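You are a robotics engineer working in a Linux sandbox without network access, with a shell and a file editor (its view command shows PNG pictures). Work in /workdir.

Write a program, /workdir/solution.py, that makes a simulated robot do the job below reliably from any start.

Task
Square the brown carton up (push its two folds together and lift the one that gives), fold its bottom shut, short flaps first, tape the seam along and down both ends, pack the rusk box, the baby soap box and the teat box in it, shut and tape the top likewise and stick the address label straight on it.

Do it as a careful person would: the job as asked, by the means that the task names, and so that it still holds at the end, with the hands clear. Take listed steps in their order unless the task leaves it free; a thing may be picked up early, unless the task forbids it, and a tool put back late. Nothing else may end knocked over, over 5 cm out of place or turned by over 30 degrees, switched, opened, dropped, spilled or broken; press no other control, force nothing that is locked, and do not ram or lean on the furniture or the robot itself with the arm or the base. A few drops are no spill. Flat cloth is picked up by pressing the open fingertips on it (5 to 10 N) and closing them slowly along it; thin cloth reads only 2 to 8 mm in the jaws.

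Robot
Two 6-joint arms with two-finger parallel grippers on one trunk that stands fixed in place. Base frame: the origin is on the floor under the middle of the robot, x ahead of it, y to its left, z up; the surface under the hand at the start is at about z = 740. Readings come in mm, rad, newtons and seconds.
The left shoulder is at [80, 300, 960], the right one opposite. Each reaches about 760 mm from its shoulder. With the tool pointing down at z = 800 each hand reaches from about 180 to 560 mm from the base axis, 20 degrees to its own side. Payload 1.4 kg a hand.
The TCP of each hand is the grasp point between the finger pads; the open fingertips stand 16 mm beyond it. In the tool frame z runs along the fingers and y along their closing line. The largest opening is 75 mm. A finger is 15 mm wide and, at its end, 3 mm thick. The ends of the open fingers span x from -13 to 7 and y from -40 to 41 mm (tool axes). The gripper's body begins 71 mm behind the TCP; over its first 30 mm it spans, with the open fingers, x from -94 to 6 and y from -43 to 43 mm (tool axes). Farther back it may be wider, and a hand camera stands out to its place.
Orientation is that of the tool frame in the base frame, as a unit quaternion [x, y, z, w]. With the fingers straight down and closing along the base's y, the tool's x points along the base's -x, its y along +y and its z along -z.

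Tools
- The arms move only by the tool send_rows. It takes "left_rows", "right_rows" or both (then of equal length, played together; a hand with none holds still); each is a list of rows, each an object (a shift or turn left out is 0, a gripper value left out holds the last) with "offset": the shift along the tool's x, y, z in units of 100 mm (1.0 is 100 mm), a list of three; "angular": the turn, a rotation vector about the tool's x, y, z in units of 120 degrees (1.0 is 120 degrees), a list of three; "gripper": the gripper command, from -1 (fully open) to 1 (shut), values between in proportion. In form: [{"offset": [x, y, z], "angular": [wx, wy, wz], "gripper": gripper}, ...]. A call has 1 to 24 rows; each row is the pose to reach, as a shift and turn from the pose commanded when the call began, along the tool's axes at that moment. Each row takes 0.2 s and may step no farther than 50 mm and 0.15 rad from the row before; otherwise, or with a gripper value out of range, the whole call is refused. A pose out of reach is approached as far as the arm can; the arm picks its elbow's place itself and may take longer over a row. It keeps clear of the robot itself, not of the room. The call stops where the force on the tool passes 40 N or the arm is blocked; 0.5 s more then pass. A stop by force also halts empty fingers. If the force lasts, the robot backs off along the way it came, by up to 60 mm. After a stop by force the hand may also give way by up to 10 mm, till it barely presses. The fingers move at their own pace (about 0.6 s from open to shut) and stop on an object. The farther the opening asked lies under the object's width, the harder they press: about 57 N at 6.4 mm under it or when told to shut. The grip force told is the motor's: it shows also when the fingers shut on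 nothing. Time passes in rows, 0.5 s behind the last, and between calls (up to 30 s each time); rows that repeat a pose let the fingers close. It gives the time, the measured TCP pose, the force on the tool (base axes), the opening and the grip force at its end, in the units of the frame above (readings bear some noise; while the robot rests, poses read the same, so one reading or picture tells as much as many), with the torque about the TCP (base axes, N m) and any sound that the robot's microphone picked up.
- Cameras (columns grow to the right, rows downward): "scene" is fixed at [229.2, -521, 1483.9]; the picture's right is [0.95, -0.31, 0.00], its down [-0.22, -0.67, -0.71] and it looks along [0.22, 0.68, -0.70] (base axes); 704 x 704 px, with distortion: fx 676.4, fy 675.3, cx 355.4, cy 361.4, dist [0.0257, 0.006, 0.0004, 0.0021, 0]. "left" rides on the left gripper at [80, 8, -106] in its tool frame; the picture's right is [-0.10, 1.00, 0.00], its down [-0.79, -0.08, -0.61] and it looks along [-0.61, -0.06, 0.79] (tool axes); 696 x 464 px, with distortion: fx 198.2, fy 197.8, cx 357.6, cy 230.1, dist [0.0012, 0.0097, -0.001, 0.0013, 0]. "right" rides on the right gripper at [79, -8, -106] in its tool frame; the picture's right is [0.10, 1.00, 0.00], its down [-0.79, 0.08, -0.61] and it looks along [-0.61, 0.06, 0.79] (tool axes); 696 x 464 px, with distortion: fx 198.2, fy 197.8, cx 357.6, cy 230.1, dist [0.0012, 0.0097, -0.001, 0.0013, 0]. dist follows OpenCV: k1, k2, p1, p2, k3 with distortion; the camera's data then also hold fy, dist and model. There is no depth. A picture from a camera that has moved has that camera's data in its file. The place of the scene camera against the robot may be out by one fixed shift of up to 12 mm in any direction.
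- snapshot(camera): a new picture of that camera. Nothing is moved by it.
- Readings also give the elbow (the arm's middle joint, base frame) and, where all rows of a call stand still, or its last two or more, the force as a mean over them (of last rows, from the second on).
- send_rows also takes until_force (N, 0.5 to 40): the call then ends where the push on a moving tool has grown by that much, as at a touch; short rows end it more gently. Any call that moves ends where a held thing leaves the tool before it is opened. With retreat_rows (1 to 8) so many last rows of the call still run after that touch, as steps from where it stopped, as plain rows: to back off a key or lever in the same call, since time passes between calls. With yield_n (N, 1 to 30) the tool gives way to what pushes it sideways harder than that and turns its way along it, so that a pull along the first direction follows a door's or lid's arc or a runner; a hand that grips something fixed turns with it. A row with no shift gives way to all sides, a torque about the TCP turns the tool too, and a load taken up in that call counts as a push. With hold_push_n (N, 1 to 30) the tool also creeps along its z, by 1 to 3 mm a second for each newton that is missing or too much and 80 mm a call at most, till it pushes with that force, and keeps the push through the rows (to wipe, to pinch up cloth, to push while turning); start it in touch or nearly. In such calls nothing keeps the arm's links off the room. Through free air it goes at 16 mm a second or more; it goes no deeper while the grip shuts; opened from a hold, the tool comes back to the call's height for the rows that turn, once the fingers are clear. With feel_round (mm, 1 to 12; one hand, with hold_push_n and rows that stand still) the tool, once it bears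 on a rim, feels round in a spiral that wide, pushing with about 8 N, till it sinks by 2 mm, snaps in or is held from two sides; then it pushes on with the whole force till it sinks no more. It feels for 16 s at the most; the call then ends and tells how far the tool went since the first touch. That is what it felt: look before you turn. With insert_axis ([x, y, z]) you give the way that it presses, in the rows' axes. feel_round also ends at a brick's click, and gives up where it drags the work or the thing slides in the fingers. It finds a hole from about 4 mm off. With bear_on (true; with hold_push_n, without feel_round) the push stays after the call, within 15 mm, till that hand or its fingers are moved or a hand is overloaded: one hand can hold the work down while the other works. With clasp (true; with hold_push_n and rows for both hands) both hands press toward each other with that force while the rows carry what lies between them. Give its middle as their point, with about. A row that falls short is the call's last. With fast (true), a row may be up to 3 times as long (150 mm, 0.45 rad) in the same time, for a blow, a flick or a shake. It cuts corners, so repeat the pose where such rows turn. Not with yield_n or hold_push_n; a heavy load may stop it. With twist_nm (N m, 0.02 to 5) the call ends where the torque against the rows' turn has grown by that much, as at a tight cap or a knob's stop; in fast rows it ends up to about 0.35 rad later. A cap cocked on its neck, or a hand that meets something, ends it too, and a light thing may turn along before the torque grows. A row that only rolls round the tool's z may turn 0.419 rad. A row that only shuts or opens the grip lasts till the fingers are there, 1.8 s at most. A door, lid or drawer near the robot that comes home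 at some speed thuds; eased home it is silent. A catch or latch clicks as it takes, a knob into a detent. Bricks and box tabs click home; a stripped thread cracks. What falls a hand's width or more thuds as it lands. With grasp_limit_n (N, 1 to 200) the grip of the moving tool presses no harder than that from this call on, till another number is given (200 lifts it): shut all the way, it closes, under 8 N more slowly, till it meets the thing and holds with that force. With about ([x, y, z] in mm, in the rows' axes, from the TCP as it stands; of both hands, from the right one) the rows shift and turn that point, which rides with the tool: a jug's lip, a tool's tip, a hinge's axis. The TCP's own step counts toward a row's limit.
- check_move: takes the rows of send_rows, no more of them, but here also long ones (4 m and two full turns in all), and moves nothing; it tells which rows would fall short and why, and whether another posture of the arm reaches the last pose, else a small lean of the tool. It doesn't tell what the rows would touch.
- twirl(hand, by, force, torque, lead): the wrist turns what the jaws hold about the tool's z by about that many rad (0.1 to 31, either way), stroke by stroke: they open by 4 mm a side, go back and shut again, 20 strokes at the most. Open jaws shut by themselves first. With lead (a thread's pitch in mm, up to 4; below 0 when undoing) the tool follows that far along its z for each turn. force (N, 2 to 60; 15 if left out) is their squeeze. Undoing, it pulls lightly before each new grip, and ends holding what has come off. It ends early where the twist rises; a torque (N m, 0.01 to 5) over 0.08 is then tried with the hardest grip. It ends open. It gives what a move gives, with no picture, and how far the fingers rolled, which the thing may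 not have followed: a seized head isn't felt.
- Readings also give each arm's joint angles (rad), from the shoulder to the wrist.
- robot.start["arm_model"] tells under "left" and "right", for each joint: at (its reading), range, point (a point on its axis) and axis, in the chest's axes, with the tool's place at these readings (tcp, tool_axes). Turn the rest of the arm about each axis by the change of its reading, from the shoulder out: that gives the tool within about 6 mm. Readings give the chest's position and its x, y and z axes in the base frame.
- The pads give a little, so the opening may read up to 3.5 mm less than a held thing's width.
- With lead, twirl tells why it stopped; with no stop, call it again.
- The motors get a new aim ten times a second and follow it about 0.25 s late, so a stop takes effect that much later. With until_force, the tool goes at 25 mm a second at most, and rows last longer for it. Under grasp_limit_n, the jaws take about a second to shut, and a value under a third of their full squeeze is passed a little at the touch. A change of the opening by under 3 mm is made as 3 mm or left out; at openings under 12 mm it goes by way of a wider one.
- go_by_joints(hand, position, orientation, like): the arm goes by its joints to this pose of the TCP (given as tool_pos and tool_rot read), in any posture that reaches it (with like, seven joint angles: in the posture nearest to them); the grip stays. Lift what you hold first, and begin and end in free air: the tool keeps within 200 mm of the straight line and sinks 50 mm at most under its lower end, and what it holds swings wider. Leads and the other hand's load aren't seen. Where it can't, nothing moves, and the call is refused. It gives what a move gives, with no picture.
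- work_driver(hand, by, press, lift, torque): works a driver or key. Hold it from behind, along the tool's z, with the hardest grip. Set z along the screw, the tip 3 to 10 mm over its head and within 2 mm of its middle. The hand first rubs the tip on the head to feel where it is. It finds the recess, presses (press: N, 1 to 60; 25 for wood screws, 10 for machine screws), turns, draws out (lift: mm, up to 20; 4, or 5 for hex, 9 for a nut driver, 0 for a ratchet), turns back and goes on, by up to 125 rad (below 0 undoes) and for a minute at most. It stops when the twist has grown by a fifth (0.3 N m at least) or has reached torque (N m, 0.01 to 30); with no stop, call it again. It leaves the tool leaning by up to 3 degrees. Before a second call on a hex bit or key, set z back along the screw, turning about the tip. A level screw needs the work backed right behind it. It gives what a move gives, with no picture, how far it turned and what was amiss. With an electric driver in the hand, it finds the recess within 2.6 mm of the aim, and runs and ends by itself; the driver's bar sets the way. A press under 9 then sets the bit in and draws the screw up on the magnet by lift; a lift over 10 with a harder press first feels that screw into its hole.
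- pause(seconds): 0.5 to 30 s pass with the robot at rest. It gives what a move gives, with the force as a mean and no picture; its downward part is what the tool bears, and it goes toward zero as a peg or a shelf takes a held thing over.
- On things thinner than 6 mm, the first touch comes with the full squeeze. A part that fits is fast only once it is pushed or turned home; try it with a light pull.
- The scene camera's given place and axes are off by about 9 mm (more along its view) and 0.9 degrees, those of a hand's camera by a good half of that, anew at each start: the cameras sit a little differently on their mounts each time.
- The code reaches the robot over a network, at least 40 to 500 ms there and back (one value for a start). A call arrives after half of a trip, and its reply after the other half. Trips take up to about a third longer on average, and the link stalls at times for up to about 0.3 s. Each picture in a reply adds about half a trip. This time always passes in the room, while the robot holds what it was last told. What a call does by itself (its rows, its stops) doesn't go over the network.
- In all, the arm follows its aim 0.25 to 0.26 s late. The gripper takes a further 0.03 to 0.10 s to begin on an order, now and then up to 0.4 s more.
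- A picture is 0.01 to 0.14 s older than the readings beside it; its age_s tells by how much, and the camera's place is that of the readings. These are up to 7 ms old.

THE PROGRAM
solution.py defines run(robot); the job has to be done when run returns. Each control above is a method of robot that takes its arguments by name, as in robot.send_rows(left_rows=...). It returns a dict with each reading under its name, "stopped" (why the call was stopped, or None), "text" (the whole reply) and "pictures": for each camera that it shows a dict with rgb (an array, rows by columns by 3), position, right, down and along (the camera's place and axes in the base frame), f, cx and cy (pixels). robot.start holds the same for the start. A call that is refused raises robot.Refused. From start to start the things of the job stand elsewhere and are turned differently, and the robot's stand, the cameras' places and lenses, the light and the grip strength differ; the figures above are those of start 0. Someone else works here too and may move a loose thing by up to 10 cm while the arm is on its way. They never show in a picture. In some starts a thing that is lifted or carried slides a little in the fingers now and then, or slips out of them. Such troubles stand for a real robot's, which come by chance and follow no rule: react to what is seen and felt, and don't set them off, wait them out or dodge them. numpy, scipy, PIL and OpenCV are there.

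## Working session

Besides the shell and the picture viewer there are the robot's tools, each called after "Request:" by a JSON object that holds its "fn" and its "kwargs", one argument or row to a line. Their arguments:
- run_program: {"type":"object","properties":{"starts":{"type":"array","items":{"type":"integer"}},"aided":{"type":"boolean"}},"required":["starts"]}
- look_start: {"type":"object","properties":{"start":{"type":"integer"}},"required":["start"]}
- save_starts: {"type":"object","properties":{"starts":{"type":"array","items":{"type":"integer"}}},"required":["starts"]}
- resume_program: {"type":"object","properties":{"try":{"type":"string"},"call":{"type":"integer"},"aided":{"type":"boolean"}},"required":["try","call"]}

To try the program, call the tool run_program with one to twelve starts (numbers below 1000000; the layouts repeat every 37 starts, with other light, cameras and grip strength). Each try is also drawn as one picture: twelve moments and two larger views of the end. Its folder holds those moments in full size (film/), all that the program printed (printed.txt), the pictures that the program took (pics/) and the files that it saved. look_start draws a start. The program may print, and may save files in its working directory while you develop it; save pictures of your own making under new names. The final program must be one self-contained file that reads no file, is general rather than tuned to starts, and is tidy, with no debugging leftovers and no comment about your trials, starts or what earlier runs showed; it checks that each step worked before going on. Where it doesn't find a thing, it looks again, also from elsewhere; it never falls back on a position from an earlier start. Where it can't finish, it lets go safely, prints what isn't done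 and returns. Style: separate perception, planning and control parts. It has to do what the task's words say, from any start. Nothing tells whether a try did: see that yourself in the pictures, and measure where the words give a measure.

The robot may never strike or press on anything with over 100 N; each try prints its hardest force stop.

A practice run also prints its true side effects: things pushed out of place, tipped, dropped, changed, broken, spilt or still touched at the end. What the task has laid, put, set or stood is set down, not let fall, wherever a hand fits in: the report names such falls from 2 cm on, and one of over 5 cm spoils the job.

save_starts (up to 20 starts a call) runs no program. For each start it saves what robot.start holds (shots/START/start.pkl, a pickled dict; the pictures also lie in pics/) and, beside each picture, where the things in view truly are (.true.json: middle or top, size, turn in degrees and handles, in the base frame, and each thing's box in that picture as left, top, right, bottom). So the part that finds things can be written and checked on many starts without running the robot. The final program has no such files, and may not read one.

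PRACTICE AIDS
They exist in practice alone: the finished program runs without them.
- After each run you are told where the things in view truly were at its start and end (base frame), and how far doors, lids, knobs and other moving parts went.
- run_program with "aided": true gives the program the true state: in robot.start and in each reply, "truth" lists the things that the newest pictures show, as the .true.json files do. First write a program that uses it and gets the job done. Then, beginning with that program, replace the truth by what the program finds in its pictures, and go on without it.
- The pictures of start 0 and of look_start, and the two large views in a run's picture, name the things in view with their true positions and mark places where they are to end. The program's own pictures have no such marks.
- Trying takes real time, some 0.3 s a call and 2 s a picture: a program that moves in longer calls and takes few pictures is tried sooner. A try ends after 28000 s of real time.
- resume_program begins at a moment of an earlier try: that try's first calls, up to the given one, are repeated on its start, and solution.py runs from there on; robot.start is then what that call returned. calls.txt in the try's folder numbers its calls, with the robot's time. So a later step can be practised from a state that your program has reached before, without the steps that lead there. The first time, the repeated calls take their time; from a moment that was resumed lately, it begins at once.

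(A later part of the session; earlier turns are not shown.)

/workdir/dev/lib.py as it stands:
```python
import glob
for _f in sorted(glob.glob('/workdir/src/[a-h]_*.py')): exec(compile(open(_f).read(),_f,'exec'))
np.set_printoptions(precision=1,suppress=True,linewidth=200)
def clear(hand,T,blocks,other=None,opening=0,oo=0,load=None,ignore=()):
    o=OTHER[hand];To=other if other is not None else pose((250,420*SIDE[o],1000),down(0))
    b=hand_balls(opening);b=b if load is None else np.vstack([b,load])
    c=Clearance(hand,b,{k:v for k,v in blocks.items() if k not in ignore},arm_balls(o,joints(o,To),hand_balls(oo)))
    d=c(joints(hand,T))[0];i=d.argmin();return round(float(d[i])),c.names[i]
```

```bash
cd /workdir; cat src/d_control.py
```

```text
# ----------------------------------------------------------------- control

PARKED = {LEFT: pose((330, 330, 960), down(0)), RIGHT: pose((380, -380, 930), down(0))}
MOST_WIND_UP = np.array([7, 7, 5, 2.8, 2.8, 1.0]) / JOINT_STIFFNESS


def in_steps(ways, step, turn):
    """Cuts the hands' ways, each a list of poses from where it is, into equally many steps of at most this length and turn."""
    paths = {hand: [] for hand in ways}
    for i in range(1, max(map(len, ways.values()))):
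        legs = {hand: (way[min(i, len(way)) - 1], way[min(i, len(way) - 1)]) for hand, way in ways.items()}
        count = 1 + int(max(max(np.divide(gap(*leg), (step, turn))) for leg in legs.values()))
        for hand, leg in legs.items():
            paths[hand] += [between(*leg, (k + 1) / count) for k in range(count)]
    return paths


class Arms:
    """Moves both arms by poses in the base frame and keeps their readings."""

    def __init__(self, robot, room):
        self.robot, self.room = robot, room
        self.calibration = {hand: Calibration(hand) for hand in HANDS}
        self.reading, self.read, self.angles, self.opening, self.heard = {}, {}, {}, {}, []
        self.adrift = set()
        self.absorb(robot.start)
        self.command, self.aim = dict(self.reading), dict(self.read)
        self.bias = {hand: np.zeros(6) for hand in HANDS}
        self.held = {}

    def absorb(self, reply):
        for hand in HANDS:
            if hand + "_tool_pos" in reply:
                self.reading[hand] = pose(reply[hand + "_tool_pos"], Rotation.from_quat(reply[hand + "_tool_rot"]).as_matrix())
                self.read[hand] = self.calibration[hand].true(self.reading[hand])
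                self.angles[hand], self.opening[hand] = reply[hand + "_joint angles"], reply[hand + "_width"]
        self.heard += [line for line in reply.get("text", "").split("\n") if line.startswith("heard")]
        return reply

    def call(self, control, **arguments):
        try:
            return self.absorb(getattr(self.robot, control)(**arguments))
        except self.robot.Refused as refusal:
            raise Trouble(refusal) from None

    def recalibrate(self, hand, calibration):
        self.calibration[hand] = calibration
        self.read[hand], self.aim[hand] = calibration.true(self.reading[hand]), calibration.true(self.command[hand])

    def rows(self, hand, path, opening):
        rows = []
        for T in path:
            step = inv(self.command[hand]) @ T
            rows.append({"offset": (step[:3, 3] / 100).tolist(), "angular": (rotvec(step[:3, :3]) / np.radians(120)).tolist()})
            if opening is not None and hand not in self.held:
                rows[-1]["gripper"] = float(np.clip(1 - opening / 37.5, -1, 1))
        return rows

    def play(self, paths, jaws=None, **options):
        """Sends each hand through its poses, one row each, going on after a row that falls only slightly short."""
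        ways = {hand: [self.command[hand], *map(self.calibration[hand].command, path)] for hand, path in paths.items()}
        commands = in_steps(ways, 49, 0.148)
        while any(commands.values()):
            rows = {hand + "_rows": self.rows(hand, path[:24], (jaws or {}).get(hand)) for hand, path in commands.items()}
            reply = self.call("send_rows", **rows, **options)
            short = re.search(r"\w+ hand out of reach.*?row (\d+).*?short by ([\d.]+) mm and ([\d.]+) rad", reply["text"])
            if reply["stopped"] or short:
                self.adrift |= set(HANDS)
            if reply["stopped"] or short and (float(short[2]) > 3 or float(short[3]) > 0.06):
                self.command, self.aim = dict(self.reading), dict(self.read)
                raise Trouble(reply["stopped"] or short[0])
            done = int(short[1]) if short else 24
            for hand, path in commands.items():
                self.command[hand], commands[hand] = path[:done][-1], path[done:]
                self.aim[hand] = self.calibration[hand].true(self.command[hand]) if commands[hand] else paths[hand][-1]

    def regain(self, hand):
        """After a stop the commanded pose is known only roughly; an absolute move in free air makes it exact again."""
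        if hand in self.adrift:
            T = self.command[hand]
            with suppress(Trouble):
                self.call("go_by_joints", hand=hand, position=T[:3, 3].tolist(), like=list(self.angles[hand]),
                          orientation=Rotation.from_matrix(T[:3, :3]).as_quat().tolist())
                self.adrift.remove(hand)
            log('regain', hand, hand in self.adrift, change_from(T, self.reading[hand]).round(1))

    def lines(self, goals, step=25, turn=0.12, jaws=None, **options):
        """Straight moves of one hand or both through their lists of poses."""
        ways = {hand: [self.aim[hand]] + (way if isinstance(way, list) else [way]) for hand, way in goals.items()}
        self.play(in_steps(ways, step, turn), jaws, **options)

    def line(self, hand, way, jaws=None, **options):
        self.lines({hand: way}, jaws={hand: jaws}, **options)

    def grip(self, hand, opening, **options):
        self.play({hand: [self.aim[hand]]}, {hand: opening}, **options)

    def take_up(self, hand, name, grip):
        """Notes that a thing now goes with a hand; grip is the hand's pose in the thing's frame."""
        width = min(self.opening[hand], SIZES[name][1])
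        self.held[hand] = SimpleNamespace(name=name, grip=grip, origin=self.room.things.pop(name)[0], width=width)

    def load(self, hand):
        return load_balls(self.held[hand].name, self.held[hand].grip) if hand in self.held else ()

    def clearance(self, hand, opening=0):
        other = OTHER[hand]
        balls = {h: np.array([*hand_balls(max(self.opening[h], opening * (h == hand))), *self.load(h)]) for h in HANDS}
        return Clearance(hand, balls[hand], self.room.blocks(), arm_balls(other, joints(other, self.read[other]), balls[other]))

    def travel(self, hand, T, jaws=None, step=40, turn=0.14):
        """Takes a hand to a pose through free air, round whatever is in the way."""
        if leeway(hand, T) < 0:
            raise Trouble(f"out of the {hand} arm's reach")
        self.regain(hand)
        if near(self.aim[hand], T, 1, 0.01):
            return
        way = plan_path(self.clearance(hand, jaws or 0), joints(hand, self.aim[hand]), joints(hand, T))
        path = []
        for a, b in zip(way, way[1:]):
            probe = tool_pose(hand, np.linspace(a, b, 11))
            count = 1 + int(10 * max(max(np.divide(gap(A, B), (step, turn))) for A, B in zip(probe, probe[1:])))
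            path += [*tool_pose(hand, np.linspace(a, b, count + 1)), tool_pose(hand, b)][1:]
        self.bias[hand] = np.zeros(6)
        self.play({hand: path[:-1]}, {hand: jaws})
        self.regain(hand)

    def park(self, hand):
        self.travel(hand, PARKED[hand], jaws=0)

    def withdraw(self, hand):
        """Takes a hand out of touch, along its fingers or upward, whichever leaves it more room."""
        def room(end):
            return sum(min(margin(hand, [between(T, end, f)], self.room.blocks(), self.load(hand)), 20) for f in (0.3, 0.6, 1))

        T = self.read[hand]
        best = max((T, backed(T, 45), raised(T, 45), raised(backed(T, 30), 30)), key=room)
        self.line(hand, [T, T, best], jaws=max(self.opening[hand] + 12, 20), step=8)

    def leaning(self, hand, T, loads=()):
        """The aim that puts the soft arm at T while it exerts the loads."""
        q = joints(hand, T)
        if leeway(hand, T) < -0.1:
            raise Trouble(f"out of the {hand} arm's reach")
        return tool_pose(hand, q + np.clip(wind_up(hand, q, loads) + self.bias[hand], -MOST_WIND_UP, MOST_WIND_UP))

    def servo(self, hand, T, loads=(), along=None, within=4.0, tries=2, step=6, turn=0.06):
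        """Moves to T under the expected loads and makes up for what the joints give way; tells the miss."""
        for _ in range(tries):
            self.lines({hand: self.leaning(hand, T, loads), **(along or {})}, step, turn)
            error = joints(hand, T) - joints(hand, self.read[hand])
            self.bias[hand] = np.clip(self.bias[hand] + 0.7 * error, -MOST_WIND_UP, MOST_WIND_UP)
            miss = np.linalg.norm(tip_of(T) - tip_of(self.read[hand]))
            if miss < within:
                break
        return miss

    def settle(self, hand, T):
        """Moves to T in free air and makes up for the height that the joints' friction leaves it off."""
        self.line(hand, T, step=5)
        for _ in range(3):
            miss = T[2, 3] - self.read[hand][2, 3]
            if abs(miss) > 0.7:
                self.line(hand, raised(self.aim[hand], miss))

    def feel_down(self, hand, T, step=5):
        """Presses lightly on what is thought to lie under the tool at T; tells how much higher it is."""
        for depth in range(step, 16, step):
            self.line(hand, raised(T, -depth), step=5)
            found = tip_of(self.read[hand])[2] - tip_of(T)[2]
            if found + depth > 3.5:
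                break
        return found

    def lift(self, hand, height):
        self.line(hand, eased(hand, raised(self.aim[hand], height)), step=15)

    def lower(self, hand, T):
        """Goes down to T, but no farther than till what the hand holds bears on something."""
        start = self.aim[hand]
        depth = start[2, 3] - T[2, 3]
        for height in [h for h in (40, 32, 24, 16, 8) if h < depth - 4] + [0]:
            self.line(hand, between(T, start, height / depth), step=10)
            if self.read[hand][2, 3] > self.aim[hand][2, 3] + 5:
                break
        log('lowered', height, round(self.read[hand][2, 3] - self.aim[hand][2, 3], 1))

    def picture(self, camera):
        return self.call("snapshot", camera=camera)["pictures"][camera]
```

```bash
cd /workdir; sed -n 274,292p src/g_job.py; cat src/e_vision.py
```

```text
        self.arms.grip(LEFT, 14)
        self.arms.line(LEFT, backed(long_pinch(carton.pose, side, carton.flaps[side]), 37), step=12)
        note(self, "left it", side.replace(" ", "_"))

    def press(self, hand, T, force, **pace):
        self.arms.line(hand, self.arms.leaning(hand, T, [(-Z * force, tip_of(T))]), **{"step": 8, **pace})

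    def fold_long_flaps(self):
        """Begins with the far long flap in the left jaws, and leaves both long flaps ajar over the short ones."""
        arms, carton = self.arms, self.room.carton
        C = carton.pose
        arms.bias[LEFT] *= 0
        self.roll_long_flap("far long", (15, 30, 45, 58))
        T = far_short_fork(C, 90)
        arms.line(RIGHT, [raised(T, 12), moved(T, Z * 45 - C[:3, 1] * 15), moved(T, Z * 70 - C[:3, 1] * 20)], step=12)
        self.roll_long_flap("far long", (HANDED_OVER,))
        arms.travel(RIGHT, far_long_press(C, HANDED_OVER, 30), jaws=0)
        self.press(RIGHT, far_long_press(C, HANDED_OVER), 6)
        note(self, "pressed")
# -------------------------------------------------------------- perception

class View:
    """A hand camera's picture of a target point, with the balls that cover the robot as it then stood."""

    def __init__(self, picture, hand, reading, balls, target):
        self.rgb, self.hand, self.reading, self.balls, self.target = picture["rgb"], hand, reading, balls, target
        self.tone = cv2.GaussianBlur(np.log(self.rgb.astype(np.float32) + 20), (0, 0), 0.7)
        self.given = self.camera = pose(picture["position"], frame(picture["along"], picture["right"]))
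        self.focal, self.middle = (picture["f"], picture.get("fy", picture["f"])), (picture["cx"], picture["cy"])
        self.distortion = picture.get("dist", np.zeros(5))

    def nudged(self, change):
        other = copy.copy(self)
        other.camera = nudged(self.camera, change)
        return other

    def pixels(self, points):
        x, y, depth = np.moveaxis(app(inv(self.camera), points), -1, 0)
        x, y = np.clip([x, y] / np.maximum(depth, 0.001), -3, 3)
        k1, k2, p1, p2, k3 = self.distortion
        r = x * x + y * y
        radial = 1 + r * (k1 + r * (k2 + r * k3))
        bent = [x * radial + 2 * p1 * x * y + p2 * (r + 2 * x * x), y * radial + p1 * (r + 2 * y * y) + 2 * p2 * x * y]
        return np.stack(bent, -1) * self.focal + self.middle

    def shows(self, points, blocks):
        """Which points are in the picture and behind neither the robot nor these blocks."""
        pixels = self.pixels(points)
        seen = ((pixels > 6) & (pixels < np.subtract(self.rgb.shape[1::-1], 7))).all(1)
        seen[seen] = in_sight(self.camera[:3, 3], points[seen], blocks, self.balls)
        return seen

    def sample(self, image, pixels):
        return cv2.remap(image, pixels.astype(np.float32), None, cv2.INTER_LINEAR, borderMode=cv2.BORDER_REPLICATE)

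    def edge_profiles(self, ends, reach):
        """For pieces of line (pixels): their normals, and how clear an edge runs along each at each sideways offset."""
        normals = unit(ends[:, 1] - ends[:, 0]) @ [[0, 1], [-1, 0]]
        spots = np.linspace(ends[:, 0], ends[:, 1], 15, axis=1)[:, 1::2]
        pixels = spots[:, :, None] + normals[:, None, None] * np.arange(-reach - 1, reach + 1.1, 0.5)[:, None]
        tones = self.sample(self.tone, pixels.reshape(len(ends), -1, 2)).reshape(*pixels.shape[:3], 3).mean(1)
        steps = tones[:, 4:] - tones[:, :-4]
        steps = np.hypot(steps.mean(-1), 2 * steps.std(-1))
        peaks = steps >= cv2.dilate(steps, np.ones((1, 5)))
        return normals, peaks * steps ** 2 / (steps ** 2 + (0.02 + cv2.blur(steps, (25, 1))) ** 2)


def in_sight(eye, points, blocks, balls):
    centres, radii = balls[0][0] - eye, balls[1]
    along = unit(points - eye) @ centres.T
    nearest = np.clip(along, 0, np.linalg.norm(points - eye, axis=1)[:, None])
    seen = ((centres ** 2).sum(1) + nearest * (nearest - 2 * along) > radii ** 2).all(1)
    for T, half in blocks:
        start, rays = app(inv(T), eye), (points - eye) @ T[:3, :3] + 1e-9
        inner = np.maximum(half - 0.6, 0.01) * np.sign(rays)
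        seen &= np.maximum(((-inner - start) / rays).max(1), 0) >= np.minimum(((inner - start) / rays).min(1), 1)
    return seen


CUBE = np.array([(x, y, z) for x in (-1, 1) for y in (-1, 1) for z in (-1, 1)])
CUBE_EDGES = np.array([(a, b) for a in CUBE for b in CUBE if (a <= b).all() and (b - a).sum() == 2])


def edges_of(blocks):
    """The blocks' edges as pairs of ends, but for the very short ones."""
    return np.concatenate([app(T, CUBE_EDGES[(CUBE_EDGES[:, 1] - CUBE_EDGES[:, 0]) @ half > 5] * half) for T, half in blocks])


def pieces_of(lines, counts):
    """Cuts lines into so many pieces each."""
    index = np.arange(counts.sum()) - np.repeat(counts.cumsum() - counts, counts)
    parts = (index[:, None] + (0, 1)) / np.repeat(counts, counts)[:, None]
    a, b = np.repeat(lines, counts, axis=0).transpose(1, 0, 2)
    return a[:, None] + (b - a)[:, None] * parts[..., None]


def fit_round(view, shape, screens, root, state, scatter):
    """One search for the state that lays a shape's lines on the picture's edges.

    root @ state gives the shape's numbers and, last, the camera's six; a priori the state is standard normal.
    The search starts from states strewn by 'scatter'.  It tells the best, its information matrix and its quality.
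    """
    def projected(s):
        return view.nudged(root[-6:] @ s).pixels(pieces_of(shape(root[:-6] @ s)[0], counts))

    lines, blocks = shape(root[:-6] @ state)
    counts = 1 + (np.linalg.norm(lines[:, 1] - lines[:, 0], axis=1) / 16).astype(int)
    ends = projected(state)
    lengths = np.linalg.norm(ends[:, 1] - ends[:, 0], axis=1)
    used = view.nudged(root[-6:] @ state).shows(pieces_of(lines, counts).mean(1), blocks + screens) & (lengths > 1)
    if used.sum() < 8:
        return state, np.eye(len(state)), 0.0
    shifts = np.stack([(projected(state + step) - ends)[used].mean(1) * 100 for step in np.eye(len(state)) / 100], -1)
    reach = int(8 + min(2.5 * scatter * np.median(np.linalg.norm(shifts, axis=-1)), 50))
    normals, edges = view.edge_profiles(ends[used], reach)
    slopes, worth = (shifts * normals[..., None]).sum(1), np.minimum(lengths[used] / 8, 1)
    rows, grid = np.arange(len(edges)), np.arange(-reach, reach + 0.1, 0.5)
    moves = np.random.default_rng(0).normal(size=(6 * reach - 47, len(state))) * scatter
    moves[0] = 0
    for width in np.geomspace(1 + reach / 10, 1, 10):
        kernel = np.exp(-((grid[:, None] - grid) / width) ** 2 / 2)
        mass = edges @ kernel + 1e-9
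        at = np.clip(np.rint(2 * (moves @ slopes.T + reach)), 0, len(grid) - 1).astype(int)
        weights = (mass / (mass + 0.3))[rows, at] * worth / width ** 2 / 2
        information = (slopes.T * weights[:, None]) @ slopes + np.eye(len(state))
        pulls = (weights * (edges * grid @ kernel / mass)[rows, at]) @ slopes - state
        moves = np.linalg.solve(information, pulls[..., None])[..., 0]
    beyond_chance = mass - cv2.blur(mass, (25, 1))
    support = beyond_chance[rows, at] @ worth - ((state + moves) ** 2).sum(1) / 6
    best = support.argmax()
    return state + moves[best], information[best], support[best] / (worth.sum() + 2)


def fit(view, shape, screens, doubt):
    """The numbers that lay a shape (a function of them, giving lines and blocks) on the picture, their covariance and quality."""
    values, vectors = np.linalg.eigh(doubt)
    root = (vectors * np.sqrt(np.abs(values)))[:, values > 1e-6]
    state = np.zeros(root.shape[1])
    for scatter in (1, 0.3, 0, 0):
        state, information, quality = fit_round(view, shape, screens, root, state, scatter)
    return root @ state, root @ np.linalg.solve(information, root.T), quality


def grain(image):
    """How clear an edge there is at each pixel, split by its direction into two signed parts."""
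    dy, dx = np.gradient(np.atleast_3d(image), axis=(0, 1))
    power = (dx * dx + dy * dy).sum(-1)
    scale = power + cv2.blur(power, (11, 11)) + 0.0003
    return [cv2.GaussianBlur(part.sum(-1) / scale, (0, 0), 1) for part in (dx * dx - dy * dy, 2 * dx * dy)]


def tinted(tone, tint, brightness):
    hue, saturation, value = cv2.split(cv2.cvtColor(np.exp(tone) - 19, cv2.COLOR_RGB2HSV))
    (mid_hue, hue_range), (pale, strong), dim = tint
    return (abs(wrap(hue - mid_hue)) < hue_range) & (pale <= saturation) & (saturation < strong) & (value > dim * brightness)


def likely_places(view, top, outline, tint, screens, span, turns, cell=3.0):
    """Shifts and turns of a level outline, last known at the pose top, that lay it on edges and on its own colour.

    A thing without a tint is as brown as the table, so for it the edges between browns count most.
    """
    def response(layer, pattern):
        return cv2.filter2D(layer.astype(np.float32), -1, pattern / np.maximum(pattern, 0).sum())[rim:-rim, rim:-rim]

    rim = int(np.linalg.norm(np.vstack(outline), axis=1).max() / cell) + 10
    ticks = np.arange(-span - rim * cell, span + rim * cell, cell)
    shifts = np.stack(np.meshgrid(ticks, ticks, 0.0), -1)[:, :, 0] + (view.target - top[:3, 3]) * (1, 1, 0)
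    ground = top[:3, 3] + shifts
    seen = view.shows(ground.reshape(-1, 3), screens).reshape(ground.shape[:2])
    tone = view.sample(view.tone, view.pixels(ground))
    coloured = seen & tinted(tone, tint or BROWN, np.percentile(view.rgb.max(-1), 70))
    weight = 1 if tint else 0.25 + (cv2.blur(coloured.astype(np.float32), (11, 11)) > 0.75)
    layers = [part * seen * weight for part in grain(tone)]
    scores = []
    for turn in turns:
        mask = np.zeros((2 * rim + 1,) * 2, np.float32)
        for polygon in outline:
            corners = rim + (polygon @ (rot(Z, turn) @ top[:3, :3]).T)[:, :2] / cell
            cv2.fillPoly(mask, [np.rint(16 * corners).astype(np.int32)], 1, shift=4)
        mask = cv2.GaussianBlur(mask, (0, 0), 0.8)
        edges = sum(cv2.filter2D(layer.astype(np.float32), -1, pattern) for layer, pattern in zip(layers, grain(mask)))
        if tint:
            colour = np.maximum(response(coloured, mask - cv2.GaussianBlur(mask, (0, 0), 6)) - 0.15, 0) * (response(seen, mask) > 0.75)
        else:
            colour = response(coloured, mask) > 0.5
        scores.append(edges[rim:-rim, rim:-rim] * colour)
    scores = np.array(scores)
    peaks = np.argwhere((scores == maximum_filter(scores, (3, 9, 9))) & (scores > max(0.4 * scores.max(), 0)))
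    best = sorted(peaks, key=lambda at: -scores[tuple(at)])
    return [np.r_[shifts[rim + row, rim + column], 0, 0, turns[i]] for i, row, column in best]


GUN_HANDLE, GUN_HUB = (-86.5, -17.5, 1), (37.5, 10, 24.7)
GUN_BLUE = [rectangle(GUN_HANDLE, 131, 26), circle(GUN_HUB, 37)]
GUN_RINGS = np.concatenate([np.stack([ring, np.roll(ring, 1, 0)], 1) for ring in (circle(GUN_HUB, 37), circle(GUN_HUB, 54))])


def rigid_shape(name, T):
    """A function that gives, for a change of a thing's pose, its lines and the blocks of its own that may hide them."""
    def shape(change):
        blocks = [(nudged(T, change) @ at, half) for at, half in parts]
        return np.concatenate([edges_of(blocks), app(nudged(T, change), rings)]), blocks

    parts, rings = [block(np.eye(4), SIZES[name])], np.zeros((0, 2, 3))
    if name == "gun":
        parts, rings = [block(pose(GUN_HANDLE), (129, 21.3, 26))], GUN_RINGS
    if name == "label":
        parts.append(block(pose((30.5, 0, -38.5)), (104, 117, 73)))
    return shape


def carton_shape(carton):
    """The same for the carton, without the hinges of flaps that stand straight and the seams of those that are shut."""
    def shape(change):
        blocks = carton.nudged(change).panels()
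        return edges_of(blocks)[plain], blocks

    ends = app(inv(carton.pose), edges_of(carton.panels()))
    inner = (abs(ends.mean(1)[:, :2]) < (HALF_LENGTH - 8, HALF_WIDTH - 2.5)).all(1)
    plain = np.ones(len(ends), bool)
    for end, straight in (1, max(carton.flaps.values()) < 25), (-1, carton.other_end_open):
        plain &= ~((abs(ends[..., 2] - end * HALF_HEIGHT) < 6).all(1) & (straight | inner))
    return shape


TINTS = {"label": ((0, 181), (0, 0.3), 0.5),            # hue and its range, saturation from and to, least brightness
         "stuck label": ((0, 181), (0, 0.25), 0.5),
         "rusk box": ((30, 12), (0.63, 1), 0.9),
         "baby soap box": ((350, 22), (0.15, 0.5), 0.9),
         "teat box": ((176, 25), (0.22, 1), 0.3),
         "gun": ((216, 16), (0.3, 1), 0.3)}
BROWN = ((29, 14), (0.28, 0.75), 0)
ORANGE = (1, 0, -1)
CAMERA_PLACE, LINE_OF_SIGHT = np.array([80, 0, -106]), rot(Y, -14) @ Z
CAMERA_NOISE = np.array([1.6, 1.6, 1.6, 0.3, 0.3, 0.3])
GOOD_FIT = {"carton": 0.18, "gun": 0.28, "label": 0.28, "stuck label": 0.33, **dict.fromkeys(GOODS, 0.25)}
MOST_TURN = {"gun": 180, **dict.fromkeys(GOODS, 90)}
LEAP_COST = 0.05        # how much better a fit has to be where a thing is not expected
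# How far a thing may lie from where it is sought: shift and turn, then a carton's skew and flaps.
LOOSE = (9, 9, 0, 0, 0, 4)
LYING = (9, 9, 2, 0, 0, 4, 7, 1, 1, 0, 1)
OPEN = (*LOOSE, 5, 3, 3, 3, 3)
AJAR = (5, 5, 0, 0, 0, 2.5, 2, 0, 0, 8, 8)
SHUT = (*LOOSE, 1.5)


class Eyes:
    """Finds things with the hand cameras.  One Kalman filter holds the doubt about them and about both arms."""

    def __init__(self, arms):
        self.arms, self.room = arms, arms.room
        sizes = {LEFT: 15, RIGHT: 15, "carton": 11, **dict.fromkeys(TINTS, 6)}
        self.slots = dict(zip(sizes, np.split(np.arange(sum(sizes.values())), np.cumsum([*sizes.values()]))))
        self.doubt = np.zeros((sum(sizes.values()),) * 2)
        for hand in HANDS:
            self.distrust(hand, Calibration.SPREAD)

    def distrust(self, name, spread):
        slot = self.slots[name]
        self.doubt[slot], self.doubt[:, slot] = 0, 0
        self.doubt[slot[:len(spread)], slot[:len(spread)]] = np.square(spread)

    def view(self, hand, target):
        arms = self.arms
        picture, parts = arms.picture(hand), []
        for h in HANDS:
            balls = hand_balls(arms.opening[h])
            balls[:, 3] = np.maximum(balls[:, 3], 5 - 0.11 * balls[:, 2])
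            parts.append(arm_balls(h, joints(h, arms.read[h]), balls[balls[:, 0] < 8] if h == hand else balls))
        return View(picture, hand, arms.reading[hand], [np.hstack(part) for part in zip(*parts)], target)

    def register(self, view):
        """Places a picture's camera by the newest calibration."""
        view.camera = self.arms.calibration[view.hand].camera(view.reading, view.given)

    def pose_of(self, name):
        return self.room.carton.pose if name == "carton" else self.room.things[name][0]

    def shape(self, name):
        return carton_shape(self.room.carton) if name == "carton" else rigid_shape(name, self.pose_of(name))

    def extent(self, name):
        """Points spread over a thing."""
        points = self.shape(name)(np.zeros(11))[0].reshape(-1, 3)
        return points[np.unique(np.rint(points / 30), axis=0, return_index=True)[1]]

    def screens(self, name):
        """The blocks that may hide a thing."""
        others = [other for other in (*GOODS, "gun", "feeder", "stand") if other != {"label": "feeder"}.get(name, name)]
        carton = self.room.carton.panels() if self.room.carton and name != "carton" else []
        return carton + [self.room.things[other] for other in others if other in self.room.things]

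    def places(self, view, name, span, turn):
        """Changes that take a thing to where the picture seems to show it."""
        if name == "gun":
            top, outline = raised(self.pose_of(name), 18), GUN_BLUE
        else:
            corners = self.shape(name)(np.zeros(11))[0].reshape(-1, 3)
            corners = corners[corners[:, 2] > corners[:, 2].max() - 12]
            middle, size, yaw = cv2.minAreaRect(corners[:, :2].astype(np.float32))
            top, outline = pose((*middle, np.percentile(corners[:, 2], 75)), rot(Z, yaw)), [rectangle(0, *size)]
        turns = np.arange(-turn, turn + 1, 5 if name == "carton" or turn < 10 else 10)
        leaps = likely_places(view, top, outline, TINTS.get(name), self.screens(name), span, turns)
        if name == "carton" and self.room.carton.skew > 80:
            others = np.array([self.pose_of(other)[:3, 3] for other in TINTS if other in self.room.things])
            return [leap for leap in leaps if Obstacles({name: block(nudged(top, leap), (*size, 200))})(others).min() > 0][:9]
        return leaps[:5]

    def match(self, view, name, span, turn):
        """Fits a thing to a picture, searching so far round its target; tells the quality, the changes and the doubt left."""
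        calibration, slot, shape = self.arms.calibration[view.hand], self.slots[name], self.shape(name)
        self.register(view)
        effect = np.zeros((len(slot) + 6, len(self.doubt)))
        effect[:-6, slot] = np.eye(len(slot))
        effect[-6:, self.slots[view.hand]] = np.transpose([
            10 * change_from(view.camera, calibration.nudged(step).camera(view.reading, view.given)) for step in np.eye(15) / 10])
        prior = effect @ self.doubt @ effect.T + np.diag(np.r_[np.zeros(len(slot)), CAMERA_NOISE ** 2])
        leaps = [np.pad(leap, (0, len(slot) - 6)) for leap in [np.zeros(6)] + (self.places(view, name, span, turn) if span else [])]
        fits = [(*fit(view, lambda change: shape(leap + change), self.screens(name), prior), leap) for leap in leaps]
        change, posterior, quality, leap = max(fits, key=lambda found: found[2] - LEAP_COST * found[3].any())
        sight_note(self, view, name, fits)
        gain = self.doubt @ effect.T @ np.linalg.pinv(prior, 1e-9, hermitian=True)
        changes = gain @ change
        changes[slot] += leap
        return quality - LEAP_COST * leap.any(), changes, self.doubt - gain @ (prior - posterior) @ gain.T

    def sight(self, views, name, span=0, turn=0):
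        """Searches pictures for a thing, so far round their targets, and learns from the best fit; tells if it was seen."""
        quality, changes, doubt = max((self.match(view, name, span, turn) for view in views), key=lambda found: found[0])
        if quality < GOOD_FIT[name]:
            return False
        self.doubt = doubt
        for other, slot in self.slots.items():
            if other in HANDS:
                self.arms.recalibrate(other, self.arms.calibration[other].nudged(changes[slot]))
            elif other == "carton" and self.room.carton:
                vars(self.room.carton).update(vars(self.room.carton.nudged(changes[slot])))
            elif other in self.room.things:
                self.room.place(other, nudged(self.pose_of(other), changes[slot]))
        return True

    def viewpoints(self, hand, points, name, normal):
        """Free and reachable poses from which the hand's camera sees these points well, good and near ones first."""
        def worth(T):
            x, y, z = (app(inv(T), points) - CAMERA_PLACE).T
            eye = app(T, CAMERA_PLACE)
            free = (x < 0.12 * z) & (-x < 0.55 * z + np.minimum(abs(y), 0.5 * z)) & (abs(y) < 1.1 * z)
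            return (free * in_sight(eye, points, screens, clearance.other_arm) * (unit(eye - points) @ normal)).mean()

        arms, middle = self.arms, points.mean(0)
        clearance, screens = arms.clearance(hand), self.screens(name)
        least = 190 + 0.7 * np.linalg.norm(points - middle, axis=1).max()
        turns = [aimed(tilt, yaw, roll) for tilt in (6, 20, 34, 48) for yaw in range(-150, 181, 30) for roll in range(-160, 161, 40)]
        poses = [put(middle, R, CAMERA_PLACE + LINE_OF_SIGHT * distance) for R in turns for distance in (least, least + 80)]
        poses = [(worth(T), T) for T in poses if is_easy(hand, T) and (clearance(joints(hand, T)) > clearance.wanted).all()]
        enough = max([0.2] + [0.85 * value for value, _ in poses])
        poses = [(stride(hand, T, arms.aim[hand]) / 4000 - value, T) for value, T in poses if value > enough]
        return [T for _, T in sorted(poses, key=lambda rated: rated[0])]

    def views(self, hand, points, name, count, here=False, normal=Z):
        """Pictures of these points: the first from near by, each further one from as different a posture as there is."""
        used, middle = [], middle_of(points)
        if here:
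            yield self.view(hand, middle)
        poses = self.viewpoints(hand, points, name, normal)
        for _ in poses[:count]:
            used.append(max(poses, key=lambda T: min([stride(hand, T, U) for U in used], default=0)))
            try:
                self.arms.travel(hand, used[-1], jaws=0)
            except Trouble:
                if hand in self.arms.held:
                    raise
            yield self.view(hand, middle)

    def find(self, name, hand, spread=LOOSE, here=False):
        """Looks round a thing's last place, from several sides till a picture bears out where it is; tells its pose."""
        for view in self.views(hand, self.extent(name), name, 5, here):
            before = self.pose_of(name)
            self.distrust(name, spread)
            seen = self.sight([view], name, 140, MOST_TURN.get(name, 30))
            self.distrust(name, ())
            if seen and near(before, self.pose_of(name), 22, 0.2):
                return self.pose_of(name)
        raise Trouble(f"the {name} is not to be seen")

    def is_in_place(self, name, hand, spread=LOOSE):
        """Tells from one picture, taken where the hand is, whether a thing is still where it was found."""
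        self.distrust(name, spread)
        quality, changes, _ = self.match(self.view(hand, middle_of(self.extent(name))), name, 120, 5)
        self.distrust(name, ())
        place_note(self, name, hand, quality, changes[self.slots[name]])
        return DRY or quality > GOOD_FIT[name] and np.linalg.norm(changes[self.slots[name]][:2]) < 10

    def looks_white(self, name, hand):
        """Tells from one picture, taken where the hand is, whether a label's place is lighter than its surroundings."""
        view = self.view(hand, self.pose_of(name)[:3, 3])
        self.register(view)
        points = app(self.pose_of(name), LATTICE * SIZES[name] / 3)
        log('white', np.median(view.sample(view.tone, view.pixels(points[None]))) - np.median(view.tone))
        return np.median(view.sample(view.tone, view.pixels(points[None]))) > np.median(view.tone) - 0.05

    def gun_hub(self):
        """The pixels that the blue hub of the held tape gun fills in the right hand's camera."""
        hub = app(self.arms.read[RIGHT] @ inv(self.arms.held[RIGHT].grip), GUN_HUB)
        view = self.view(RIGHT, hub)
        patches = cv2.connectedComponents((view.tone @ ORANGE < 0.05).astype(np.uint8))[1]
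        column, row = view.pixels(hub).astype(int)
        return patches == patches[row, column]

    def sees_tape(self, hand, line, normal):
        """Tells whether the carton is more orange all along a line of its own than beside it."""
        C = self.room.carton.pose
        points = app(C, np.linspace(*line, 12)[:, None] + np.outer((-5, 5, -50, 50), Y) + normal)
        for view in self.views(hand, points.reshape(-1, 3), None, 3, normal=C[:3, :3] @ unit(normal + Z)):
            self.register(view)
            tones = view.sample(view.tone, view.pixels(points))
            # The first measure holds in any shade, the second under any sheen.
            orange = np.stack([tones @ ORANGE, np.log(np.maximum(np.exp(tones) @ (2, -1, -1), 1))], -1)
            covered = (orange[:, :2].min(1) > np.median(orange[:, 2:], (0, 1)) + 0.1).any(1)
            tape_note(self, view, orange, covered)
            if DRY or (covered & view.shows(points[:, 0], self.screens(None))).mean() > 0.9:
                return True
        return False

    def discover(self, views, name):
        """Searches pictures for a thing whose place is not yet known; the flat carton lies along the table, as the label does."""
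        if name == "carton" and "label" not in self.room.things:
            return False
        self.room.lay_out(name, pose(TABLE * Z - 500 * X, self.pose_of("label")[:3, :3] if name == "carton" else np.eye(3)))
        self.distrust(name, LOOSE)
        if not self.sight(views, name, 230, {**MOST_TURN, "label": 60, "carton": 25}[name]):
            self.room.take_out(name)
            return False
        for view in views:
            self.sight([view], name)
        return True

    def survey(self):
        """Finds all things, and calibrates each arm by looking at them from several postures."""
        missing = THINGS
        for hand in HANDS[::-1]:
            self.arms.park(hand)
        for count in (1, 3):
            views = []
            for hand, out, aside in ((LEFT, 450, 260), (LEFT, 450, 0), (RIGHT, 400, -130), (RIGHT, 380, -430), (RIGHT, 100, -540)):
                self.arms.park(OTHER[hand])
                views += self.views(hand, np.vstack([circle((out, aside, TABLE), radius) for radius in (100, 200)]), None, count)
            missing = [name for name in missing if not self.discover(views, name)]
            if not missing:
                break
        else:
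            raise Trouble("not found: " + ", ".join(missing))
        self.room.furnish()
        for hand in HANDS[::-1]:
            self.arms.park(OTHER[hand])
            for target, count in ("carton", 3), ("label" if hand == LEFT else "gun", 2):
                for view in self.views(hand, self.extent(target), target, count):
                    for name in THINGS:
                        self.sight([view], name)
        for name in THINGS:
            self.distrust(name, ())
```

```bash
cd /workdir; cat src/c_room.py; cat dev/see.py; grep -n "DRY\|log(\|note(\|mark(" src/[a-f]_*.py | grep -v "^src/[de]_"
```

```text
# -------------------------------------------- room model and path planning

TABLE = 740.0
HALF_LENGTH, HALF_WIDTH, HALF_HEIGHT, CARD, FLAP = 110.0, 75.0, 50.5, 3.5, 76.0
SIDES = {"near short": -X, "far short": X, "near long": -Y, "far long": Y}
GOODS = {"rusk box": (125, 55, 40), "baby soap box": (85, 55, 32), "teat box": (90, 48, 40)}
THINGS = (*GOODS, "label", "gun", "carton")
SIZES = {**GOODS, "gun": (307, 125, 58), "label": (114, 76, 0.2), "stuck label": (114, 76, 0.2)}
FEEDER = (118, 120, 75)


def load_balls(name, grip):
    """A carried thing as rows of x, y, z and radius in the tool frame; grip is the hand's pose in the thing's frame."""
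    if name == "label":
        balls = [(6, 0, -27, 45), (32, 0, -42, 40)]
    elif name == "gun":
        balls = [(x, -17, 0, 17) for x in np.linspace(-137, -20, 6)] + [(141.5, -50.5, z, 12) for z in (-14, 0, 14)]
        outline = [*circle((38, 11, 0), 52)[::2, :2], (38, 11), (130, -25), (90, -40)]
        balls += [(x, y, z, 0) for x, y in outline for z in (-27, 27)] + [(-40, -25, -27, 0), (-40, 15, -27, 0)]
    else:
        balls = np.array([(x, y, -1, 0) for x in (-1, 0, 1) for y in (-1, 1)]) * (*GOODS[name], 0) / 2
    return np.array([(*app(inv(grip), ball[:3]), ball[3]) for ball in balls])


def block(T, size):
    return T, np.asarray(size, float) / 2


# The fixed parts of the workplace, in the frame of the label as it waits on its feeder.
FITTINGS = {"instructions": block(pose((194, -295, 57), rot(Y, 28)), (4, 500, 300)),
            "worktop": block(pose((-640, 590, 0)), (640, 600, 180)),
            "corner shelf": block(pose((100, 600, 225)), (360, 420, 50)),
            "shelves": block(pose((100, 0, 900)), (360, 1800, 600))}
TABLE_EDGE = -320


def flap_frame(C, side, deg, end=1):
    """A flap's frame: x along its hinge, y to its free edge, z out of its outer face."""
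    n = SIDES[side]
    half, inset = (HALF_LENGTH, CARD) if n[0] else (HALF_WIDTH, 0)
    y, z = end * Z * cosd(deg) - n * sind(deg), n * cosd(deg) + end * Z * sind(deg)
    return C @ pose(n * (half + CARD / 2) + Z * end * (HALF_HEIGHT - inset), frame(z, np.cross(y, z)))


def lying_pose(F, deg):
    """The carton on its front wall, opened by deg; F lies under that wall's middle, with x toward the top."""
    return F @ pose((0, -HALF_WIDTH * cosd(deg), CARD + HALF_WIDTH * sind(deg)), frame(-X, -Y))


def shadow(T):
    """The level frame on the table under a pose."""
    return pose((*T[:2, 3], TABLE), rot(Z, heading(T[:3, 0])))


class Carton:
    """The erected carton: x along its length, z out of the end that is being worked on."""

    def __init__(self, T, other_end_open, skew=0.0):
        self.pose = T
        self.skew = skew        # how far the short walls are turned clockwise from square
        self.flaps = dict.fromkeys(SIDES, 0.0)
        self.other_end_open, self.taped = other_end_open, False

    def squared_about(self, side):
        """The pose of a square carton that shares this wall."""
        wall, turn = SIDES[side] * (HALF_LENGTH, HALF_WIDTH, 0), rot(Z, -self.skew)
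        return self.pose @ (pose(wall, turn) @ pose(-wall) if "short" in side else pose(turn @ wall - wall))

    def nudged(self, change):
        """A copy with changes to its pose (six numbers), its skew and its four flaps."""
        other = Carton(nudged(self.pose, change), self.other_end_open, self.skew + change[6])
        other.flaps = {side: deg + more for (side, deg), more in zip(self.flaps.items(), change[7:])}
        return other

    def panels(self):
        """Each wall and each flap as a thin block."""
        panels = []
        for side, n in SIDES.items():
            C = self.squared_about(side)
            distance, half = (HALF_LENGTH, HALF_WIDTH) if n[0] else (HALF_WIDTH, HALF_LENGTH)
            panels.append(block(C @ pose(n * (distance + CARD / 2), frame(n, Z)), (2 * HALF_HEIGHT, 2 * half, CARD)))
            for F in flap_frame(C, side, self.flaps[side]), flap_frame(C, side, 0 if self.other_end_open else 90, -1):
                panels.append(block(F @ pose(Y * FLAP / 2), (2 * half - 8 * abs(n[0]), FLAP, CARD)))
        return panels

    def blocks(self):
        below = FLAP if self.other_end_open else CARD
        half = HALF_LENGTH + HALF_WIDTH * abs(sind(self.skew)) + CARD, HALF_WIDTH * cosd(self.skew) + CARD, HALF_HEIGHT
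        parts = {"carton": block(self.pose @ pose(-Z * below / 2), 2 * np.array(half) + Z * below)}
        for side, deg in self.flaps.items():
            width = 2 * (HALF_WIDTH if SIDES[side][0] else HALF_LENGTH)
            parts[side] = block(flap_frame(self.squared_about(side), side, deg) @ pose(Y * FLAP / 2), (width, FLAP, CARD))
        return parts


class Room:
    """What stands in the arms' way, as blocks (pose, half size) by name."""

    def __init__(self):
        self.things = {"table": block(pose((500, 0, TABLE - 50)), (2000, 2000, 100)),
                       "stand": block(pose((45, 0, 820)), (246, 866, 80)),
                       "mast": block(pose((-62, 0, 1200)), (80, 80, 700))}
        self.carton = None

    def place(self, name, T):
        if name == "carton":
            self.carton.pose = T
        else:
            self.things[name] = block(T, SIZES[name])
        if name == "label":
            self.things["feeder"] = block(T @ pose((26, 0, -38)), FEEDER)

    def furnish(self):
        self.things.update({part: (self.things["label"][0] @ at, half) for part, (at, half) in FITTINGS.items()})

    def lay_out(self, name, F):
        """Notes a thing as it lies before the work, at the frame F on the table."""
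        if name == "carton":
            self.carton = Carton(lying_pose(F, 2), True, 88)
        else:
            self.place(name, raised(F, FEEDER[2] if name == "label" else SIZES[name][2] / 2))

    def take_out(self, name):
        if name == "carton":
            self.carton = None
        for part in (name, "feeder") if name == "label" else (name,):
            self.things.pop(part, None)

    def blocks(self, but=()):
        blocks = {**self.things, **(self.carton.blocks() if self.carton and "carton" not in but else {})}
        return {name: b for name, b in blocks.items() if name not in but}


class Obstacles:
    """Tells for points how far they are from each of some blocks."""

    def __init__(self, blocks):
        frames = np.array([inv(T) for T, _ in blocks.values()], np.float32)
        self.axes = frames[:, :3, :3].reshape(-1, 3).T
        self.origins = frames[:, :3, 3].ravel()
        self.halves = np.array([half for _, half in blocks.values()], np.float32).ravel()

    def __call__(self, points):
        beyond = np.abs(points.astype(np.float32) @ self.axes + self.origins) - self.halves
        a, b, c = beyond[:, 0::3], beyond[:, 1::3], beyond[:, 2::3]
        inside = np.minimum(np.maximum(np.maximum(a, b), c), 0)
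        return np.sqrt(np.maximum(a, 0) ** 2 + np.maximum(b, 0) ** 2 + np.maximum(c, 0) ** 2) + inside


class Clearance:
    """Distances of one arm, with what it holds, from each block and from the other arm."""

    def __init__(self, hand, tool_balls, blocks, other_arm):
        self.hand, self.tool_balls, self.obstacles, self.other_arm = hand, tool_balls, Obstacles(blocks), other_arm
        self.names = [*blocks, "other arm"]
        self.wanted = np.array([22] * len(blocks) + [40])       # the distances to keep in free air

    def __call__(self, q):
        centres, radii = arm_balls(self.hand, q, self.tool_balls)
        flat = centres.reshape(-1, 3)
        to_arm = (cdist(flat, self.other_arm[0][0]) - self.other_arm[1]).min(1) - 10
        return (np.c_[self.obstacles(flat), to_arm].reshape(len(centres), len(radii), -1) - radii[:, None]).min(1)


def margin(hand, poses, blocks, load=(), opening=20):
    """The least room (mm) that these poses of a hand leave to the blocks and to the joints' limits."""
    centres, radii = arm_balls(hand, [joints(hand, T) for T in poses], np.array([*hand_balls(opening), *load]))
    room = Obstacles(blocks)(centres.reshape(-1, 3)).min(1).reshape(len(poses), -1) - radii
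    return min(room.min(), 120 * min(leeway(hand, T) for T in poses))


LATTICE = np.mgrid[-1:1:9j, -1:1:9j, -1:1:7j].reshape(3, -1).T


def distance(one, blocks):
    """How far one block is from the nearest of the others."""
    return Obstacles(blocks)(app(one[0], LATTICE * one[1])).min()


JOINT_WEIGHT = np.array([450, 450, 380, 240, 180, 110.0])       # mm of motion per rad
RANDOM = np.random.default_rng(0)


def stride(hand, A, B):
    return np.linalg.norm((joints(hand, A) - joints(hand, B)) * JOINT_WEIGHT)


def plan_path(clearance, start, goal, tries=500):
    """Joint waypoints from start to goal that keep the wanted distance from everything, less near the ends."""
    ends = np.array([start, goal])
    at_ends = clearance(ends) - 1.5

    def length(a, b):
        return np.linalg.norm((a - b) * JOINT_WEIGHT, axis=-1)

    def free(a, b):
        line = np.linspace(a, b, int(length(a, b) / 18) + 2)
        need = np.minimum(clearance.wanted, (at_ends[:, None] + 0.12 * length(line, ends[:, None])[..., None]).min(0))
        return all((clearance(line[i::4]) >= need[i::4]).all() for i in range(min(4, len(line))))

    if free(start, goal):
        return [start, goal]
    trees = [[[start]], [[goal]]]
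    for i in range(tries):
        grown, met = trees[i % 2], trees[1 - i % 2]
        aim = start + (goal - start) * RANDOM.random() + RANDOM.normal(size=6) * (60 + i / 2) / JOINT_WEIGHT
        aim = np.clip(aim, np.minimum(ends.min(0), EASY_LOW - 0.1), np.maximum(ends.max(0), EASY_HIGH + 0.1))
        branch = min(grown, key=lambda path: length(path[-1], aim))
        step = branch[-1] + (aim - branch[-1]) * min(1, RANDOM.uniform(40, 200) / length(branch[-1], aim))
        if not free(branch[-1], step):
            continue
        grown.append(branch + [step])
        nearest = min(met, key=lambda path: length(path[-1], step))
        if free(step, nearest[-1]):
            path = grown[-1] + nearest[::-1]
            return shortened(path[::-1] if i % 2 else path, free)
    raise Trouble(f"no free way for the {clearance.hand} arm")


def shortened(path, free):
    kept, i = [path[0]], 0
    while i < len(path) - 1:
        i = next(j for j in range(len(path) - 1, i, -1) if j == i + 1 or free(path[i], path[j]))
        kept.append(path[i])
    return kept
from lib import *
import os
if os.path.exists("/workdir/m.png"): os.remove("/workdir/m.png")
import lib,pickle,json,glob,time
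from lay import truth
class Still:
    def __init__(s,start): s.start=start;s.next=None
    def snapshot(s,camera): return s.next or s.start
FITS=[]
lib.sight_note=lambda eyes,view,name,fits: FITS.__setitem__(slice(None),fits)
def eyes_at(s):
    r=Still(pickle.load(open(f'/workdir/shots/{s%37}/start.pkl','rb')));return Eyes(Arms(r,Room()))
def pkl_view(e,f,cam=None):
    p=pickle.load(open(f,'rb'));cam=cam or min(HANDS,key=lambda h:np.linalg.norm(p['read'][h][:3,3]-p['position']));r={'pictures':{cam:p}}
    if 'jpg' in p: p['rgb']=cv2.imdecode(p['jpg'],1)
    for h in HANDS: T=p['read'][h];r.update({h+'_tool_pos':T[:3,3],h+'_tool_rot':Rotation.from_matrix(T[:3,:3]).as_quat(),h+'_width':p['opening'][h]})
    e.arms.robot.next=r;v=e.view(cam,np.array([450,0,740.]));v.truth=p['truth'];v.p=p;return v
def draw(e,v,names,col=(0,255,0),im=None,k=2,err=np.zeros(6)):
    v.camera=e.arms.calibration[v.hand].camera(v.reading,v.given);v=v.nudged(err)
    if im is None: im=cv2.resize(np.clip(v.rgb*(100/v.rgb.mean()),0,255).astype(np.uint8),None,fx=k,fy=k,interpolation=cv2.INTER_CUBIC)
    for n in names:
        lines,blocks=e.shape(n)(np.zeros(11))
        P=pieces_of(lines,1+(np.linalg.norm(lines[:,1]-lines[:,0],axis=1)/7).astype(int)).mean(1)
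        for p in v.pixels(P[v.shows(P,blocks+e.screens(n))]): cv2.circle(im,tuple(np.round(((p+.5)*k-.5)*4).astype(int).tolist()),3,col,-1,cv2.LINE_AA,2)
    return im
def save(ims,cols=2,scale=1,out='/workdir/m.png'):
    h=max(i.shape[0] for i in ims);w=max(i.shape[1] for i in ims);rows=-(-len(ims)//cols);W=np.zeros((h*rows,w*cols,3),np.uint8)
    for i,im in enumerate(ims): W[i//cols*h:i//cols*h+im.shape[0],i%cols*w:i%cols*w+im.shape[1]]=im
    cv2.imwrite(out,cv2.resize(W,None,fx=scale,fy=scale,interpolation=cv2.INTER_AREA)[:,:,::-1])
def tpose(t): return pose(t['centre'],rot(Z,t['yaw']))
TN={'label':'address label','gun':'blue tape gun','carton':'brown carton'}
def miss(e,n,T):
    t=T.get(TN.get(n,n))
    if not t: return None
    if n=='carton': C=e.room.carton.squared_about('near long')@pose(-Y*76.75)
    else: C=e.room.things[n][0]
    return np.r_[(C[:3,3]-t['centre'])[:2],wrap(heading(C[:3,0])-t['yaw']+90*(n=='label'),180)]
def replay(run,call,name=None):
    """eyes and view as they were before a sighting"""
    d=glob.glob(f'/workdir/runs/{run}')[0];st=pickle.load(open(sorted(glob.glob(f'{d}/v/{call}_{(name or "")[:4]}*.pkl'))[-1],'rb'))
    e=eyes_at(0);e.room.things=st['things']
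    if st['carton']: e.room.carton=Carton(None,0);e.room.carton.__dict__.update(st['carton'])
    for h in HANDS: e.arms.calibration[h]=Calibration(h,st['errors'][h])
    e.doubt=st['doubt'];rgb=cv2.imread(f'{d}/v/{call}.png')[:,:,::-1].copy()
    v=View(dict(rgb=rgb,position=X,along=Z,right=X,f=1,cx=0,cy=0),None,None,None,None);vars(v).update(st['view']);v.truth=st['truth'];v.args=st['args'];v.st=st
    return e,v
src/f_zlayout.py:20:    layout_note(place, margins)
```

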